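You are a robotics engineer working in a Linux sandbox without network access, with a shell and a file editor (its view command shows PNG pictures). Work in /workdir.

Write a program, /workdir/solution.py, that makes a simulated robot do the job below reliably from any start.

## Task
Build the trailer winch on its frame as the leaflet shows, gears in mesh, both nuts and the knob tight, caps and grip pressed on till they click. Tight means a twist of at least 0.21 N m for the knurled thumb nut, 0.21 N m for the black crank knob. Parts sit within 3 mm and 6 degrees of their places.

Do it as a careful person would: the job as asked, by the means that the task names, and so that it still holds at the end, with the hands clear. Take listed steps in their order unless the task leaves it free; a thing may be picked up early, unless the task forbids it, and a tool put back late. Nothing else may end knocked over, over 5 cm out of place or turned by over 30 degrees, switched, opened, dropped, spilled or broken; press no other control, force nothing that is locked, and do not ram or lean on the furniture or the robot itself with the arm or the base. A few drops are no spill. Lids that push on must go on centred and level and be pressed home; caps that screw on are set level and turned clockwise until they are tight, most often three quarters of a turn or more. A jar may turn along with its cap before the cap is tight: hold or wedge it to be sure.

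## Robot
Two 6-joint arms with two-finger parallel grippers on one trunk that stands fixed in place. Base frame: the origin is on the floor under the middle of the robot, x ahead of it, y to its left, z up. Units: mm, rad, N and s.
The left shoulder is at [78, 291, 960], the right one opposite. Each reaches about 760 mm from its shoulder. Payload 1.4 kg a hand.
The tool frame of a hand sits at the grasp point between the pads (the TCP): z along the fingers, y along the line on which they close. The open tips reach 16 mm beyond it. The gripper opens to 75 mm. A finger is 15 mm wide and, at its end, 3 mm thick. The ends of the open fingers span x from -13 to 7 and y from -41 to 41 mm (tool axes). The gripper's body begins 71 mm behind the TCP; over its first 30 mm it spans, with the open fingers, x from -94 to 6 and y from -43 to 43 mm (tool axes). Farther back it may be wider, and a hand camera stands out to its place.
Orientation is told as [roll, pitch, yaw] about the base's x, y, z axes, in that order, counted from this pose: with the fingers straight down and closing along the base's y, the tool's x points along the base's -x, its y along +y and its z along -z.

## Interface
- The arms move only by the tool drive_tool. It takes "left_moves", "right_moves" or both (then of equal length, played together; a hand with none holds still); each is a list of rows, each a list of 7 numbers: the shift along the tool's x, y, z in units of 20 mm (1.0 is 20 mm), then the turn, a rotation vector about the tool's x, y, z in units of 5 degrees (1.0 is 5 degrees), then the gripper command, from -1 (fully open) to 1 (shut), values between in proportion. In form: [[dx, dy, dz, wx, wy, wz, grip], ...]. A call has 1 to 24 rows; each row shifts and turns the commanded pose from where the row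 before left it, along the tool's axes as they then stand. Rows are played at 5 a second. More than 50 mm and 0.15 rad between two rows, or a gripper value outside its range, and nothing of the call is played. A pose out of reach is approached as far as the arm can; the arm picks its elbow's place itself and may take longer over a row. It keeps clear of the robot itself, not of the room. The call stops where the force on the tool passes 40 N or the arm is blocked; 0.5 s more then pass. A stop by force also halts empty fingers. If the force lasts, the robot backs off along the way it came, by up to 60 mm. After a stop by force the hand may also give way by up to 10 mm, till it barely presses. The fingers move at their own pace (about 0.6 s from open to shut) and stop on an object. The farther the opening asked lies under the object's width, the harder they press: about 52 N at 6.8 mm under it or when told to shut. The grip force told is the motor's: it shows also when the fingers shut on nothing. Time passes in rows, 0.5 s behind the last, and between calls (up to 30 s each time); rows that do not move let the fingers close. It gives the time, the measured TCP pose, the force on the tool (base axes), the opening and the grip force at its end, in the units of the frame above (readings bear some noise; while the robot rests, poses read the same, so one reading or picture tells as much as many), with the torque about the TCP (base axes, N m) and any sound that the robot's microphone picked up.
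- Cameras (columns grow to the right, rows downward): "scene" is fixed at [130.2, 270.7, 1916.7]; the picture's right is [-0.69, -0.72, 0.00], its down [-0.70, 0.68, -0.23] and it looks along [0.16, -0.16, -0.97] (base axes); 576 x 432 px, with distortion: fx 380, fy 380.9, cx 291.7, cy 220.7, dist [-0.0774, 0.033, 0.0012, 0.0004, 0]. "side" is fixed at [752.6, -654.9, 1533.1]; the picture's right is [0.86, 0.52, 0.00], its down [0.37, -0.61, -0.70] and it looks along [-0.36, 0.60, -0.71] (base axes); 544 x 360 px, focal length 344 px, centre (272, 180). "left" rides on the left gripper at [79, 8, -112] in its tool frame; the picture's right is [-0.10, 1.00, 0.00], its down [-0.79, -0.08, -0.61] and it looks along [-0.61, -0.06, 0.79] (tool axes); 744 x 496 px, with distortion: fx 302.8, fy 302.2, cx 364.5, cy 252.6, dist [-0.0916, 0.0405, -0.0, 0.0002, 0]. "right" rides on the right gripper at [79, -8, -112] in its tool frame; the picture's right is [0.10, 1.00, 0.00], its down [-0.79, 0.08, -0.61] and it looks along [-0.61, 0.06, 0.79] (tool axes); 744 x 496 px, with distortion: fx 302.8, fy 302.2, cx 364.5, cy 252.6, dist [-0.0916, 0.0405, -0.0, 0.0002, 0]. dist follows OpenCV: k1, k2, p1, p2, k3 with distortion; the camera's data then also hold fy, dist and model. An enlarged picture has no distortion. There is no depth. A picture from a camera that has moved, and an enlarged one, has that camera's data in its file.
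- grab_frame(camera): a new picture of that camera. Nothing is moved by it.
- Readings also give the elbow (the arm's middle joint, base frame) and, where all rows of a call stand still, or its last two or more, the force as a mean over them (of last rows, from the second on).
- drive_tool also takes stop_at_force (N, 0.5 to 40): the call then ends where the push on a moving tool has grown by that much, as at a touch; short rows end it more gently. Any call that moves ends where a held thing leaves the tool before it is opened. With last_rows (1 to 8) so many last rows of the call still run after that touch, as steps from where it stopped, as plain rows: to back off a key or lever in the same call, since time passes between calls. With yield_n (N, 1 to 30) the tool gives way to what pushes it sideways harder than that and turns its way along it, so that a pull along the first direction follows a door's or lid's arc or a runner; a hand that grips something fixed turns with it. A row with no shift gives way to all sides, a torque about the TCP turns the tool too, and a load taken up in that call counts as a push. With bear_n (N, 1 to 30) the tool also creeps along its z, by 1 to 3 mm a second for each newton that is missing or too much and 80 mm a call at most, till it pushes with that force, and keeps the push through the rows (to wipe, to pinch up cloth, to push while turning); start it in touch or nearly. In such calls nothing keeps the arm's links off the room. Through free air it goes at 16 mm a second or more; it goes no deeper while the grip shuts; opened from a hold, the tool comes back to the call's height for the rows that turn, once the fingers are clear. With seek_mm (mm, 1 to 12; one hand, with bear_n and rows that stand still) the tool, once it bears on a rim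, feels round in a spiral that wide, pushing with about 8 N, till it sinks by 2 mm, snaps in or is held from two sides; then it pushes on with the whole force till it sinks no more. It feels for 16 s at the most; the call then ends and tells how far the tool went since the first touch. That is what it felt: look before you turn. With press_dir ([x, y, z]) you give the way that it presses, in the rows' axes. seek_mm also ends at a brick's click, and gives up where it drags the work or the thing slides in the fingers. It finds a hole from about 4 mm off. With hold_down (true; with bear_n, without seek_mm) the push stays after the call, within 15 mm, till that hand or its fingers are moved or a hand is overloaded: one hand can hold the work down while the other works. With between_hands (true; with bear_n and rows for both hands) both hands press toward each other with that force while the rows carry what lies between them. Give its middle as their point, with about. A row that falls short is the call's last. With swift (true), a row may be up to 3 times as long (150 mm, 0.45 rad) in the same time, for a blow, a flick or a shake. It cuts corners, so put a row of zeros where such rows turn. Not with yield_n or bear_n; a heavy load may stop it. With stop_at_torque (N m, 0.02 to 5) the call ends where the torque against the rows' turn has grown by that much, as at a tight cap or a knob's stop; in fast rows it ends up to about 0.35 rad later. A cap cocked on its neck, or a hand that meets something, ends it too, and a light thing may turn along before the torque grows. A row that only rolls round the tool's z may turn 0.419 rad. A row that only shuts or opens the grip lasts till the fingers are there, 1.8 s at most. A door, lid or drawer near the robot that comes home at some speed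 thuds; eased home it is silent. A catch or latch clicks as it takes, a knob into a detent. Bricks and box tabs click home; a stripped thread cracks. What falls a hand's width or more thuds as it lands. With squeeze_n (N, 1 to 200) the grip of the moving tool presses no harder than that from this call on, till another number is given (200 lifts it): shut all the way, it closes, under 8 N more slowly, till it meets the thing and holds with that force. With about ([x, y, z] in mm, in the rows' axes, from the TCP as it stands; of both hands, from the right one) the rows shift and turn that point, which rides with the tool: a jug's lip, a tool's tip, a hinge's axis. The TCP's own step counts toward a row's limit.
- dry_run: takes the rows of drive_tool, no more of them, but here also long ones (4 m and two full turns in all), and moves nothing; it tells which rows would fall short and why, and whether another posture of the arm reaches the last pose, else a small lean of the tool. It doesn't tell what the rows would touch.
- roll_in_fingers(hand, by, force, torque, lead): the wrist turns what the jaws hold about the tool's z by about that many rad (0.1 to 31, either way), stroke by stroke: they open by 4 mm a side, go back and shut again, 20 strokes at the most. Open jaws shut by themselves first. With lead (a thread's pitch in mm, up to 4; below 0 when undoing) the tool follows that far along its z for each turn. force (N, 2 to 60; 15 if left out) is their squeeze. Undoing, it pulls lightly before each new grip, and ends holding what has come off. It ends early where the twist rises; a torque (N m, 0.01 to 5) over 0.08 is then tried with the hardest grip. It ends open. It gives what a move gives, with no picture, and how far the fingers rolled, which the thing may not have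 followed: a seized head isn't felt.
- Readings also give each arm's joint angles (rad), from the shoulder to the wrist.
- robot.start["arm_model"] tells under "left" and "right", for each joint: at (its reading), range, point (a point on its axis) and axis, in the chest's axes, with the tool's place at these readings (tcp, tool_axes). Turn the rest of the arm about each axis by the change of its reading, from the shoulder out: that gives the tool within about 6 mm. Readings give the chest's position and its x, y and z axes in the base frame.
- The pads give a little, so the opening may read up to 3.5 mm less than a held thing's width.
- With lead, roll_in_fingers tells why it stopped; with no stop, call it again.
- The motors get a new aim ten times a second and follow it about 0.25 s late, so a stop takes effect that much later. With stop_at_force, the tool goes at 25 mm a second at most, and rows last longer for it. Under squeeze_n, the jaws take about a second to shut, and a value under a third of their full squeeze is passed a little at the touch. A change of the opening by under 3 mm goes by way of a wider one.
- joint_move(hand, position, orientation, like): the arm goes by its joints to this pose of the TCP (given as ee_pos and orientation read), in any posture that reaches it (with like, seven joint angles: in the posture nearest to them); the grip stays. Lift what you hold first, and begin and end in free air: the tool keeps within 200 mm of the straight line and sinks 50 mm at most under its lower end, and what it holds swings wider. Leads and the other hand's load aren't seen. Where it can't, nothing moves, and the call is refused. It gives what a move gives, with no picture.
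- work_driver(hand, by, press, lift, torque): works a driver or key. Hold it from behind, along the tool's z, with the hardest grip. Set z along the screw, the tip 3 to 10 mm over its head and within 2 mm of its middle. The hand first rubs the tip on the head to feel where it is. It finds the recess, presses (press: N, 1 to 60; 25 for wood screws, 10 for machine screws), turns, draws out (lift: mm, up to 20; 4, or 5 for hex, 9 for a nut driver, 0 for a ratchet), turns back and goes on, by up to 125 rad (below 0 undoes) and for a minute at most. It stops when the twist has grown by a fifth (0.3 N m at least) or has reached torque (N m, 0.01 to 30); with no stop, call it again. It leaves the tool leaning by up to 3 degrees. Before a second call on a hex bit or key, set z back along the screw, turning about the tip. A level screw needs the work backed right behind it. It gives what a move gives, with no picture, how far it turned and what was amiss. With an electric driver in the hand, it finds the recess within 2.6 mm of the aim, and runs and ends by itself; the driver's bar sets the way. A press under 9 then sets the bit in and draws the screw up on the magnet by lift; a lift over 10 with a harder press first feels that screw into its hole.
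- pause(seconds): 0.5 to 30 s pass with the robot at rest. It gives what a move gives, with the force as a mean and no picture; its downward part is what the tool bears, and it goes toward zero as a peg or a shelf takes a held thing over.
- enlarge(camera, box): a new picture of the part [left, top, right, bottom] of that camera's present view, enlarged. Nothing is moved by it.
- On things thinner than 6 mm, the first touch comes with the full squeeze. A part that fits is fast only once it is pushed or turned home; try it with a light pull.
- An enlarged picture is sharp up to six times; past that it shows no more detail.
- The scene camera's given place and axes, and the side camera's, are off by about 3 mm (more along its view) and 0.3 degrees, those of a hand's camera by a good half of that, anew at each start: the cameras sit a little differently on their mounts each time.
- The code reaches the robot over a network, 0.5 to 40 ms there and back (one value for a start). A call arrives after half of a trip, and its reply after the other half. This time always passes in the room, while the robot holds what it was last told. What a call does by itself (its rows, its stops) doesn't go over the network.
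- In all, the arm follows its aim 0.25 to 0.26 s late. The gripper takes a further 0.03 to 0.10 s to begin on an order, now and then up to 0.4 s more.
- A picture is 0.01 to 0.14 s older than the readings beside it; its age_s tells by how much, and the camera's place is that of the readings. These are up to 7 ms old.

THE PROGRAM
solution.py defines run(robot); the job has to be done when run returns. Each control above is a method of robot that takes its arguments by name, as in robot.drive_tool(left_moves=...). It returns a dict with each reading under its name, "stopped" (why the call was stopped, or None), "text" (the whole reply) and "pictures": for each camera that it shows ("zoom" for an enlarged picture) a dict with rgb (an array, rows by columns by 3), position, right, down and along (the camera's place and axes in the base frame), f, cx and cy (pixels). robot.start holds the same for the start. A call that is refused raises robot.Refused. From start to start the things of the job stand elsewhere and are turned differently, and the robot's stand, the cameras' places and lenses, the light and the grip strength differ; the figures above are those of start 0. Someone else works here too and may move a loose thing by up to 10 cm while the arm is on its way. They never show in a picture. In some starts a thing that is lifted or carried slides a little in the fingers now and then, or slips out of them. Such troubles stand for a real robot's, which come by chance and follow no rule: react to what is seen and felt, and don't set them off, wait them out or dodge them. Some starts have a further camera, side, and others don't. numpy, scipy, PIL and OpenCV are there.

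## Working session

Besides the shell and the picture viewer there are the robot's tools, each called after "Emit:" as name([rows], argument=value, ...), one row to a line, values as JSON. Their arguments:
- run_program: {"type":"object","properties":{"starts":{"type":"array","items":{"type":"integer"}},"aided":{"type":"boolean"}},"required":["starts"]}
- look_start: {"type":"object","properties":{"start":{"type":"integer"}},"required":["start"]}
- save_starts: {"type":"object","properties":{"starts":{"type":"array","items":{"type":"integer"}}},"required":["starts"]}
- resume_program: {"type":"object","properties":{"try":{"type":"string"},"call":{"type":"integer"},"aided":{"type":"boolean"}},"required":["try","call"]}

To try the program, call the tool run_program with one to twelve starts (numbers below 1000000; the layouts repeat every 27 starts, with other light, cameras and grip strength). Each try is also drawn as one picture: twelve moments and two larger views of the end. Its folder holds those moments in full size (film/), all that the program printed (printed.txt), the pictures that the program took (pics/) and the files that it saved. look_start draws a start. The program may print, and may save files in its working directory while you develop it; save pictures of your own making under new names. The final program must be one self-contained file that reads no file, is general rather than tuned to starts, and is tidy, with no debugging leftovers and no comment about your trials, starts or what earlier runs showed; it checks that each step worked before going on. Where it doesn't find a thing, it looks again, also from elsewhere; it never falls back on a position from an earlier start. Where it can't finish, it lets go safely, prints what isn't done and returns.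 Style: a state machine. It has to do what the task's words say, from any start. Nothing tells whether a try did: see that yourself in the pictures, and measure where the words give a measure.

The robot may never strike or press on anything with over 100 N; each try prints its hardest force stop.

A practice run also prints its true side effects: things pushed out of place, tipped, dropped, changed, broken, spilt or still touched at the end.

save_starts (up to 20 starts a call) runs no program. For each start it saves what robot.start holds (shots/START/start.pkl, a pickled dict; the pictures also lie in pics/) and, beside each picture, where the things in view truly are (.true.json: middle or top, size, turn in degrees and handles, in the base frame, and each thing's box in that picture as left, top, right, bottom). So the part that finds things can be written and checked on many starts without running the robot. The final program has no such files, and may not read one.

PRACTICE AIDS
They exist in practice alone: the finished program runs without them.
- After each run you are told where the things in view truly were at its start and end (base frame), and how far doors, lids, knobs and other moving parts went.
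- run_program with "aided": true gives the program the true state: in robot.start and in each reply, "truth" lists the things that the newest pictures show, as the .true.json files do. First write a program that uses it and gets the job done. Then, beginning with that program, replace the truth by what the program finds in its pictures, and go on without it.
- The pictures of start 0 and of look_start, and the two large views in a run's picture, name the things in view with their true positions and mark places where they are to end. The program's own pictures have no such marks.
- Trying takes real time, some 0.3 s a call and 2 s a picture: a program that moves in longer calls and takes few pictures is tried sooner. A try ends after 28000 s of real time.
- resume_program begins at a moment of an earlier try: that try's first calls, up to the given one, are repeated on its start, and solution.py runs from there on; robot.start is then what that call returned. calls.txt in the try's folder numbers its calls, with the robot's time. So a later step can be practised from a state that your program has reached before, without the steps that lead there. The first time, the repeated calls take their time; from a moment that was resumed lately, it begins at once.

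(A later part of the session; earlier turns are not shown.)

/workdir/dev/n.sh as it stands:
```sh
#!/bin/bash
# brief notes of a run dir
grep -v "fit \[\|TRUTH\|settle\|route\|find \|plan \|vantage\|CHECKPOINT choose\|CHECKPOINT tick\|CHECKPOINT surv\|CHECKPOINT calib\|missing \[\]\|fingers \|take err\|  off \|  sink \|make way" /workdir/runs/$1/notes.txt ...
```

```bash
cd /workdir; for s in 0 1 2 5; do echo == $s; dev/n.sh 019_start$s | head -80; done
```

```text
== 0
[31 54] CK fetch washer
[31 54] -> left tilt 0 cost 0.6 True heading 90 -15 [337.66 418.65 759. ] [469.97 191.36 764.09]
[39 72] width 35.1 of 32 [-0.25 0.14 -0.15]
[41 74] CK fit washer
[51 96] lined up [ 0.4 1.58 87.76 0.79 0.17 -0.07] [ 1.6 0.7 -0.4] 31.0
[54 99] sunk, drop 15.2 [ 0.36 0.12 82.48 -0.18 0.16 -0.01] [1.3 1.2 2.4] 31.0
[55 100] lowered [-1.47 0.27 67.85 0.04 -0.14 0.16] [ 3.9 -0.6 1. ] 31.0
[56 102] lowered [ 0.6 0.45 14.06 0.19 0.12 -0.15] [0.3 0.2 0.6] 31.0
[60 106] CHECK washer[T, T] [ 0.24 0.16 -0.3 0.17 0.25 -0.06] [ 0.3 -0.3 -0.6] 40.9
[60 106] CK fetch drum
[60 106] -> left tilt 30 cost 0.3 True heading 3 -15 [598.39 125.43 739.91] [469.97 191.26 766.61]
[61 111] REPLY left hand out of reach, approached as far as the arm can: row 4 (row 4: the arm would meet the other arm; short by 15.0 mm and 0.07 r
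[61 111] MISHAP Stopped('out of reach')
[61 111] CK recover drum
[79 125] CK fetch drum
[79 125] -> left tilt 30 cost 0.3 True heading 3 -15 [598.67 125.61 740. ] [469.97 191.26 766.61]
[91 154] width 53.5 of 54 [-0.42 0.37 -0.01]
[93 155] CK fit drum
[103 178] lined up [ 1.13 -0. 84.89 -0.17 -0.9 -0.03] [-0.5 0.4 -4.6] 53.5
[104 179] sunk, drop 0.0 [-0.4 0.17 78.19 -0.22 -0.05 0.06] [-0.5 0.1 -3.7] 53.5
[105 180] lowered [ 0.04 -1.04 68. -0.06 -0. -0.13] [ 0.4 1.2 -3. ] 53.5
[106 183] lowered [ 0.1 0.23 -0.95 -0.26 0.19 0.07] [-0.5 -0.5 -0.2] 53.5
[110 186] CHECK drum[T, T] [ 0.01 0.11 -1.58 -0.1 -0.01 0.3 ] [ 0.8 -0.1 -1.8] 63.5
[110 186] CK fetch cheek
[110 186] -> left tilt 20 cost 0.4 True heading -14 -15 [595.75 286.34 739.99] [469.85 191.48 817.67]
[119 202] width 27.9 of 25.7 [-0.69 0.26 -0.8 ]
[121 204] CK fit cheek
[129 219] lined up [ 1.57 0.33 35.23 -0.19 -0.88 0.01] [-1.4 0.3 -0.4] 24.2
[130 220] sunk, drop 0.0 [-0.24 0.82 26.52 -0. 0.18 0.03] [-0.3 -0.2 -0.8] 24.4
[131 221] lowered [-0.04 -1.42 16.76 0. 0.19 -0.08] [ 0.6 -0.1 0.2] 24.4
[132 222] lowered [ 0.55 0.62 0.46 -0.1 0.21 0.05] [-1.3 -1.4 1.6] 24.4
[136 225] CHECK cheek[T, T] [ 0.55 -0.01 0.69 -0.05 -0.03 0.09] [ 1.3 -0.4 -1.3] 34.4
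[136 225] CK fetch washer
[136 225] -> left tilt 0 cost 0.8 True heading 90 -30 [335.85 474.32 759. ] [469.88 191.51 829.66]
[144 243] width 30.7 of 32 [ 0.51 -1.28 -0.95]
[146 244] CK fit washer
[149 256] REPLY right hand out of reach, approached as far as the arm can: row 18 (row 18: the arm would meet the robot's body; short by 5.0 mm and 
[149 256] MISHAP Stopped('out of reach')
[149 256] CK recover washer
== 1
[35 51] CK fetch shaft
[35 51] -> right tilt 20 cost 0.3 True heading 28 16 [ 511.99 -220.99 743.97] [471.32 -24.29 750.07]
[43 67] width 15.8 of 14 [-0.1 1.83 0.05]
[45 69] CK fit shaft
[56 92] lined up [-1.49 0.77 18.66 0.5 0.27 -0.07] [ 0.5 -0.2 -1.7] 13.4
[59 95] sunk, drop 0.0 [ 0.25 -0.75 7.05 -0.4 -0.43 -0.1 ] [-1.5 -1.7 -1.8] 13.4
[60 96] lowered [-0.02 -0.44 -0.95 -0.22 0.1 -0.06] [ 1.9 1.8 -1.3] 13.4
[64 99] CHECK shaft[T, T] [-0.24 0.03 -1.44 0.05 -0.13 0.07] [ 2.4 2.3 -0.4] 23.5
[64 99] CK fetch ring
[64 99] -> left tilt 40 cost 1.0 True heading 4 -17 [376.65 464.35 740.01] [471.28 -24.05 774.65]
[68 107] MISHAP Lost()
[68 107] CK recover ring
[87 119] CK fetch ring
[87 119] -> left tilt 40 cost 1.0 True heading 5 -17 [376.64 463.71 740. ] [471.29 -24.01 774.66]
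[95 138] width 34.1 of 35 [-1.14 1.27 0.02]
[97 140] CK fit ring
[106 161] lined up [ -0.34 -0.66 108.53 -0.57 -0.19 0.12] [-0.1 0.2 -0.5] 33.7
[107 162] sunk, drop 0.0 [ -1.06 -0.61 101.5 -0.1 0. 0.03] [ 0.5 -1. -0.4] 33.7
[108 163] lowered [ 1.06 0.46 90.46 -0.14 -0.03 0.2 ] [ 0.4 -0.6 0.4] 33.7
[109 166] lowered [-0.04 -0.6 0.9 -0.27 -0.32 0.04] [-0.3 0.4 2.1] 33.7
[113 170] CHECK ring[T, T] [ 0.74 -0.21 0.21 -0.23 0.01 -0.46] [-0.7 0.1 -1.2] 43.7
[113 170] CK fetch pawl
[113 170] -> right tilt 30 cost 5.3 False heading 69 90 [ 573.76 -141.89 740. ] [ 340. -260. 740.]
[116 184] MISHAP Lost()
[116 184] CK recover pawl
[136 198] CK fetch pawl
[136 198] -> right tilt 30 cost 5.3 False heading 69 90 [ 573.27 -141.69 740. ] [ 340. -260. 740.]
[141 218] MISHAP Lost()
[141 218] CK recover pawl
[159 225] CK fetch pawl
[159 225] -> right tilt 30 cost 5.3 False heading 69 90 [ 573.27 -141.69 740. ] [ 340. -260. 740.]
[164 245] MISHAP Lost()
[164 245] CK recover pawl
[182 252] CK fetch pawl
[182 252] -> right tilt 30 cost 5.3 False heading 69 90 [ 573.28 -141.69 740. ] [ 340. -260. 740.]
[187 273] MISHAP Lost()
[187 273] CK recover pawl
[205 281] CK fetch pawl
[205 281] -> right tilt 30 cost 5.3 False heading 69 90 [ 573.26 -141.69 740. ] [ 340. -260. 740.]
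[218 317] width 42.8 of 44 [ 1.73 0.82 -0.49]
[220 319] CK pass_on pawl
[227 328] CK fetch pawl
[227 328] -> left tilt 45 cost 2.4 True heading -90 2 [ 334.44 -260.22 740. ] [450.8 -63.98 776.12]
[240 357] width 42.6 of 44 [1.22 0.22 0.2 ]
[242 359] CK fit pawl
[250 376] lined up [ 1.24 1.1 21.81 0.18 -0.48 -0.07] [-0.7 0.4 -0.9] 42.6
[252 378] sunk, drop 5.9 [-0.23 1.02 13.61 -0.03 -0.03 -0.03] [-0.4 0.3 0.6] 42.6
[253 379] lowered [ 1.24 -0.22 5.27 0.29 -0.11 0.01] [0. 0.6 0.2] 42.6
[257 383] CHECK pawl[T, T] [ 0.36 0.79 -0.69 0.53 -4.23 -0.81] [-0.2 0.2 -1.7] 52.7
[257 383] CK fetch yellow cap
[257 383] -> right tilt 0 cost 1.1 True heading -15 -60 [ 385.97 -452. 740. ] [450.67 -63.67 786.17]
[267 400] width 15.1 of 16 [ 0.62 -0.28 0.93]
[269 402] CK fit yellow cap
[280 428] lined up [ 0.99 2.01 12.06 0.66 -0.29 -0.06] [-1. -0.6 -0.6] 15.0
[283 430] sunk, drop 1.6 [-0.66 -0.46 3.52 -0.31 0.03 -0.06] [-1.7 -1. 0.5] 15.0
[284 431] lowered [-0.27 -0.33 -0.05 0.1 -0.02 0. ] [1.6 2.2 4.4] 15.0
[285 433] REPLY heard: snap
[288 434] CHECK yellow cap[T, T] [-0.02 -0.15 0.4 -0.11 -0.22 0.06] [-0.5 -0.9 -1.1] 25.0
[288 434] CK fasten yellow cap
[296 453] press 8 False [ 0.32 -0.42 -0.3 ] [ 1.2 1.3 10.2]
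[297 454] press 14 False [-0.12 0.28 -0.86] [ 1.7 0.3 16. ]
[298 455] press 20 False [ 0.11 -0.13 -1.2 ] [-0.1 -1. 20.6]
[299 456] press 26 False [-1.36 -1.93 -3.11] [-2.4 -0.6 26.1]
[300 458] press 32 False [-3.25 -3.49 -7.96] [-1.5 -0.8 29.9]
[303 461] CK finish 
== 2
[29 52] CK fetch tube
[29 52] -> right tilt 30 cost 0.7 True heading 0 45 [ 607.89 -327.58 739.98] [414.25 118.84 764.06]
[38 68] width 18.0 of 19 [-0.31 -1.21 -1.03]
[40 70] CK fit tube
[52 94] lined up [ 1.1 1.08 89.8 0.38 -0.63 0.03] [-0.1 -2.1 -0.8] 17.9
[54 96] sunk, drop 0.0 [-0.57 -0.07 78.34 0.19 0.56 -0.2 ] [0.1 1.4 0.1] 17.9
[55 97] lowered [-1.02 1.17 69.33 -0.04 0.32 0.34] [ 0.9 1.1 -0.5] 17.7
[56 100] lowered [-0.18 -0.37 2.07 -0. -0.06 -0.21] [ 0.8 -0.4 0.3] 17.7
[60 103] CHECK tube[T, T] [-0.26 -0.14 -0.26 0.22 -0.12 -0.45] [-1.8 -1.3 -0.7] 27.7
[60 103] CK fetch tube
[60 103] -> right tilt 0 cost 0.5 True heading -15 30 [ 422.28 -386.61 740. ] [413.6 -91.14 764.07]
[68 121] width 18.2 of 19 [1.47 1.03 0.67]
[70 122] CK fit tube
[82 148] lined up [ 1.46 -0.75 91.17 -0.44 -0.76 0.12] [ 0.8 0.9 -0.3] 18.2
[83 149] sunk, drop 0.0 [-1.64 0.24 81.37 0.01 0.48 0.16] [-2.5 -0.7 0.1] 18.2
[84 150] lowered [-0.44 0.7 70.37 0.06 0.19 -0.01] [1.9 1.3 0.4] 18.2
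[85 153] lowered [-0.8 -0.27 -0.24 -0.03 0.01 -0.14] [0. 0.2 1.7] 18.2
[89 157] CHECK tube[T, T] [-0.39 -0.22 -0.49 0.1 -0.14 -0.37] [-1.4 0.2 0.5] 28.0
[89 157] CK fetch plate
[89 157] -> left tilt 10 cost 0.3 True heading -103 -90 [411.42 346.53 754.04] [413.88 13.74 834.07]
[97 170] width 47.8 of 48 [-0.37 -0.33 -1. ]
[99 172] CK fit plate
[111 195] lined up [ 1.23 2.43 20.17 0.74 -0.53 0.14] [ 0.8 -0.3 -2.3] 47.8
[113 197] sunk, drop 0.0 [-0.02 -0.01 12.41 -0.03 0.06 0.03] [-2.1 0.9 -3.2] 47.8
[114 198] lowered [-0.08 -0.78 0.72 -0.14 0. 0.02] [ 0.5 -0.4 -2.4] 47.8
[118 201] CHECK plate[T, T] [-0.28 -0.11 0.3 0.06 -0.09 0.07] [-1.4 0.9 -0.5] 57.6
[118 201] CK fetch blue cap
[118 201] -> right tilt 10 cost 0.6 True heading -45 45 [ 520.89 -315.57 740. ] [413.96 43.81 838.09]
[127 216] width 22.0 of 22 [ 0.32 0.7 -0.8 ]
[129 218] CK fit blue cap
[142 246] lined up [-0.08 0.13 11.06 -0.32 -0.19 -0.05] [2. 1.9 0.4] 21.6
[144 248] sunk, drop 0.0 [-0.57 0.71 7.19 0.03 0.19 -0.06] [ 0.4 -0.2 2.5] 21.6
[145 249] REPLY heard: snap
[145 249] lowered [ 0.17 0.7 0.16 0.11 -0.04 -0.02] [1.8 2.3 1.3] 21.6
[149 252] CHECK blue cap[T, T] [-0.01 0.45 0.45 -0.16 0.08 -0.04] [-1.9 -3.2 -0.1] 32.0
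[149 252] CK fasten blue cap
[158 270] press 8 False [ 0.11 0.74 -1.03] [ 2.4 -1.7 10.1]
[159 271] press 14 False [-0.44 0.58 -1.58] [ 0.6 -0.9 16.1]
[160 272] press 20 False [-0.63 1.28 -1.97] [ 1.1 -0.1 21.9]
[161 273] press 26 False [-1.68 2.14 -3.62] [-0.4 1.1 26. ]
[162 274] press 32 False [-3.33 3.27 -8.67] [-1.5 -0.7 29.5]
[165 278] CK fetch nut
[165 278] -> right tilt -20 cost 1.0 True heading -75 165 [523.29 -74.22 740. ] [414.15 118.89 838.08]
[170 288] MISHAP Lost()
[170 288] CK recover nut
[186 301] CK fetch nut
[186 301] -> right tilt -20 cost 1.0 True heading -75 165 [522.95 -74.27 740. ] [414.16 118.92 838.05]
[196 322] width 28.9 of 28.4 [-0.21 -1.73 1.35]
[198 323] CK fit nut
[212 359] lined up [-1.33 -0.48 16.4 -0.02 0.52 0.11] [-1.1 -2.8 -0.5] 28.9
[213 360] sunk, drop 0.0 [ 0.04 0.21 7.59 0.07 -0.2 0.19] [-3.4 -4. 1.6] 28.9
[214 361] lowered [-0.02 0.34 8.53 0.1 0.35 0.02] [0.6 4.1 2.2] 28.9
[218 363] CHECK nut[T, T] [-0.27 0.12 8.03 0.05 0.47 6.3 ] [-1.8 -4.1 -0.8] 38.8
[218 363] CK fasten nut
[218 363] strokes 128 tilt 35.0
[222 375] stroke 0 lag [1.08 1.97 0.74] torque [-0.05 0.07 0.08] [-2.1 -2.9 0.2] 29.2 [ -3.21 1.96 -10.49]
[224 376] height 6.925877660470633
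[227 385] stroke 1 lag [0.89 1.04 0.46] torque [ 0.16 0. -0.01] [-1.4 -3.3 1.3] 28.2 [-2.49 1.49 0.19]
[229 386] height 5.841644282306447
[232 396] stroke 2 lag [0.82 1.45 0.49] torque [ 0.16 -0.01 0.06] [-2.8 -7. 1.1] 28.6 [-3.67 1.83 -5.56]
[234 397] height 5.3692595550060105
[237 407] stroke 3 lag [0.71 1.99 0.4 ] torque [ 0.13 -0.01 0.04] [-1.2 -1.9 -0.9] 29.0 [-3.4 1.65 -7.6 ]
[239 408] height 5.455959785160871
[242 418] stroke 4 lag [0.6 1.49 0.83] torque [0.13 0.01 0.02] [-3.1 -5.9 2.3] 29.1 [-2.3 1.15 -1.79]
[244 419] height 5.456189643737503
[247 429] stroke 5 lag [0.54 1.07 0.46] torque [ 0.09 -0.02 0.07] [-2.5 -3.3 1.8] 29.1 [-2.14 1.3 0.25]
[249 430] height 4.647422521660246
[252 440] stroke 6 lag [0.54 1.07 0.52] torque [0.08 0.05 0.04] [-2.2 -3.8 2.1] 28.9 [-2.63 1.35 0.49]
[254 441] height 4.336232562836358
[257 451] stroke 7 lag [0.51 1.19 0.3 ] torque [0.08 0.02 0.04] [-1.1 -2.8 2.6] 28.5 [-1.66 1.54 0.1 ]
[259 452] height 4.231113121156454
[262 462] stroke 8 lag [0.77 1.25 0.47] torque [-0.02 0.01 0.01] [-1.3 -2.6 1.5] 28.7 [-1.87 1. -4.17]
[264 463] height 3.950998714801358
[267 473] stroke 9 lag [0.5 1.31 0.67] torque [ 0.14 -0.02 0.06] [-3.1 -5.1 0.3] 29.0 [-1.95 1.45 -2.35]
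[269 475] height 3.3558553270186167
[272 485] stroke 10 lag [0.73 0.9 0.52] torque [0. 0.06 0.04] [-1.1 -3.1 2.5] 29.4 [-1.46 1.07 0.06]
[274 486] height 3.392715147732929
[277 496] stroke 11 lag [0.42 1.44 0.29] torque [ 0.12 -0.03 0.08] [-1.5 -3.4 1.2] 28.8 [-1.31 1.33 -3.21]
[279 497] height 2.5046090546335336
[282 507] stroke 12 lag [0.62 1.04 0.64] torque [0.08 0.06 0.03] [-1. -2.6 2.2] 28.6 [-1.53 1.51 -1.5 ]
== 5
[33 54] CK fetch shaft
[33 54] -> right tilt 30 cost 0.4 True heading 34 45 [509.78 -32.79 743.92] [457.37 129.65 750.01]
[42 74] width 13.6 of 14 [-0.54 -0.79 -0.34]
[44 76] CK fit shaft
[54 97] lined up [ 2.29 -1.11 20.29 -0.39 -0.6 -0.01] [-2.9 -3.7 -2.5] 13.3
[56 99] sunk, drop 0.0 [-0.58 1.32 9.48 0.42 0.2 -0.09] [-4.2 -4.1 -1.7] 13.3
[57 100] lowered [-0.99 -0.27 -1.49 -0.11 0.02 -0.08] [ 4.9 4.9 -0.9] 13.3
[61 102] CHECK shaft[T, T] [-0.46 -0.31 -1.89 0.05 -0.25 0.01] [-0.4 -1.5 -1. ] 23.2
[61 102] CK fetch crank
[61 102] -> left tilt 20 cost 0.2 True heading -36 -87 [351.49 -66.36 739.98] [457.76 128.69 858.18]
[71 123] width 21.8 of 23 [-0.84 0.2 -0.97]
[73 124] CK fit crank
[84 148] lined up [ 1.25 0.42 23.76 0.53 -0.1 0.16] [ 0.2 -1.3 -2.8] 21.7
[86 150] sunk, drop 0.0 [ 0.7 -0.46 17.75 -0.21 0.32 0.06] [-0.2 0.4 -2. ] 21.7
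[87 152] lowered [-0.43 0.27 0.62 0.16 0.03 0.01] [ 2. -1.6 -1.9] 21.7
[91 154] CHECK crank[T, T] [-0.27 1.09 1.16 -2.09 7.92 -0.7 ] [-1.7 0.3 -0.1] 31.6
[91 154] CK fetch grip
[91 154] -> right tilt 40 cost 1.4 True heading 30 25 [616.59 14.99 740.02] [463.29 14.63 853.53]
[96 163] MISHAP Lost()
[96 163] CK recover grip
[113 177] CK fetch grip
[113 177] -> right tilt 40 cost 1.4 True heading 30 25 [618.12 15.24 740. ] [463.33 14.62 853.49]
[123 200] width 25.9 of 25 [-0.83 -0.29 -1.13]
[125 202] CK fit grip
[137 228] lined up [-0.47 1.88 43.02 0.42 -0.45 0.03] [ 2.2 1.3 -0.1] 25.9
[139 230] sunk, drop 0.0 [-0.45 1.32 37.44 0.34 -0.05 0.04] [-1. -0.4 0.4] 25.9
[140 231] lowered [ 0.85 0.69 33.87 0.25 -0.55 -0.03] [0.5 0.3 1.2] 25.9
[144 234] CHECK grip[F, F] [ 0. 0. 0. 0. -0. -0.03] [-0.1 0.3 -0.3] 35.6
[144 234] CK fasten grip
[154 252] press 8 False [-15.79 -11.59 -26.38] [-1.8 -2.4 -1.4]
[155 253] press 14 False [-24.44 -18.51 -44.07] [ 0. -0.6 0.6]
[156 254] press 20 False [-38.02 -29.57 -66.39] [-0.2 -0.3 0.5]
[157 255] press 26 False [-48.7 -37.47 -74.52] [-0.9 -0.6 4.6]
[158 256] press 32 False [-56.14 -44.07 -79.55] [0.8 0.1 8.4]
[161 259] CK fetch knob
[161 259] -> right tilt 35 cost 1.3 True heading -14 81 [ 591.2 -254.72 740.02] [457.73 129.5 868.13]
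[165 267] MISHAP Lost()
[165 267] CK recover knob
[182 279] CK fetch knob
[182 279] -> right tilt 35 cost 1.3 True heading -13 81 [ 590.84 -254.25 740. ] [457.79 129.52 868.13]
[195 307] width 32.8 of 32 [ 1.08 -0.63 -0.52]
[197 309] CK fit knob
[205 324] lined up [ 0.23 -1.43 15.23 0.43 0.25 -0.16] [3.7 3.5 1.9] 32.8
[208 328] sunk, drop 0.0 [ 1.62 -4.59 9.61 0.4 0.17 -0.15] [-5.9 -4.5 -1.1] 32.8
[209 329] lowered [ 0.34 0.84 -7.7 1.06 0.21 -0.01] [5.9 4.7 0.6] 32.8
[210 330] REPLY heard: thud
[213 332] CHECK knob[F, F] [ 0. 0. 0. -0. -0. -0.01] [-3.7 -2.4 -1.1] 42.6
[213 332] CK fasten knob
[213 332] strokes 80 tilt 35.0
[218 343] stroke 0 lag [-0.04 0.84 0.69] torque [ 0.09 -0.04 0.05] [-1.9 -2.6 -0.3] 0.0 [-0.29 0.2 -2.87]
[220 344] height 0.0
[223 355] stroke 1 lag [-0.92 3.44 1.43] torque [0.08 0.11 0.03] [-5.2 -4.5 -2.3] 0.1 [-11.48 0.7 -13.4 ]
[225 356] height 0.0
[228 365] stroke 2 lag [0.43 1.33 0.83] torque [ 0.2 -0.04 0.09] [-5.1 -6. -1. ] 14.6 [-2.13 2.38 -3.33]
[230 366] height 0.0
[233 376] stroke 3 lag [0.62 0.59 0.51] torque [ 0.04 -0.01 0.03] [-1.5 -2.7 0.1] 0.0 [ 1.01 1.74 -1.83]
[235 378] height 0.0
[238 388] stroke 4 lag [-0.03 0.46 0.02] torque [ 0.03 -0.04 0.06] [-3.2 -5. -0.3] 0.2 [ 1.2 -1.53 -2.08]
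[240 389] height 0.0
[243 401] stroke 5 lag [-0.13 0.69 0.17] torque [ 0.08 -0.05 0.05] [ 0.8 -3. 0.4] 0.0 [ 1.2 -1.03 -1.59]
[245 402] height 0.0
[248 412] stroke 6 lag [-0.5 0.66 -0.03] torque [ 0.03 -0.06 0.05] [-3.6 -6.5 -0.9] 0.1 [ 1.79 -2.71 -2.46]
[250 413] height 0.0
[253 422] stroke 7 lag [0.56 0.85 0.24] torque [ 0.13 -0.12 0.02] [-4.1 -5.5 -1.8] 0.5 [ 0.89 0.85 -1.56]
[255 424] height 0.0
[258 435] stroke 8 lag [ 0.89 0.57 -0.04] torque [0.04 0. 0.04] [-4.1 -6.5 -0.4] 0.0 [ 2.37 2.56 -1.4 ]
[260 436] height 0.0
[263 447] stroke 9 lag [-0.04 0.7 0.23] torque [ 0.05 -0.03 0.03] [-3.9 -6.2 -1. ] 0.1 [ 1.1 -0.93 -1.71]
[265 449] height 0.0
[268 460] stroke 10 lag [0.49 0.21 0.27] torque [ 0.02 -0.06 0.01] [-3. -5.7 -0.5] 0.0 [1.81 3.27 2.11]
[270 460] height 0.0
[273 472] stroke 11 lag [ 0.62 0.44 -0.05] torque [ 0.06 -0.04 0.06] [-3.3 -7.5 -1.1] 0.0 [2.18 2.09 1.74]
[275 473] height 0.0
[278 483] stroke 12 lag [0.12 0.92 0.12] torque [0.03 0. 0.01] [-0.6 -1.1 0.2] 0.0 [ 0.74 3.05 -1.03]
[280 485] height 0.0
[283 495] stroke 13 lag [0.35 1.1 0.16] torque [ 0.04 -0.01 0.02] [-4.6 -6.2 -1.1] 0.0 [-0.64 3.12 -0.74]
[285 496] height 0.0
[288 506] stroke 14 lag [0.01 1.19 0.33] torque [0. 0. 0.06] [-1. -1.5 0.3] 0.0 [-1.81 2.8 -1.74]
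[290 508] height 0.0
[293 518] stroke 15 lag [0.01 1.07 0.17] torque [ 0.06 -0.03 0.06] [-3.7 -5.2 0.1] 0.1 [-0.8 4.52 -0.62]
```

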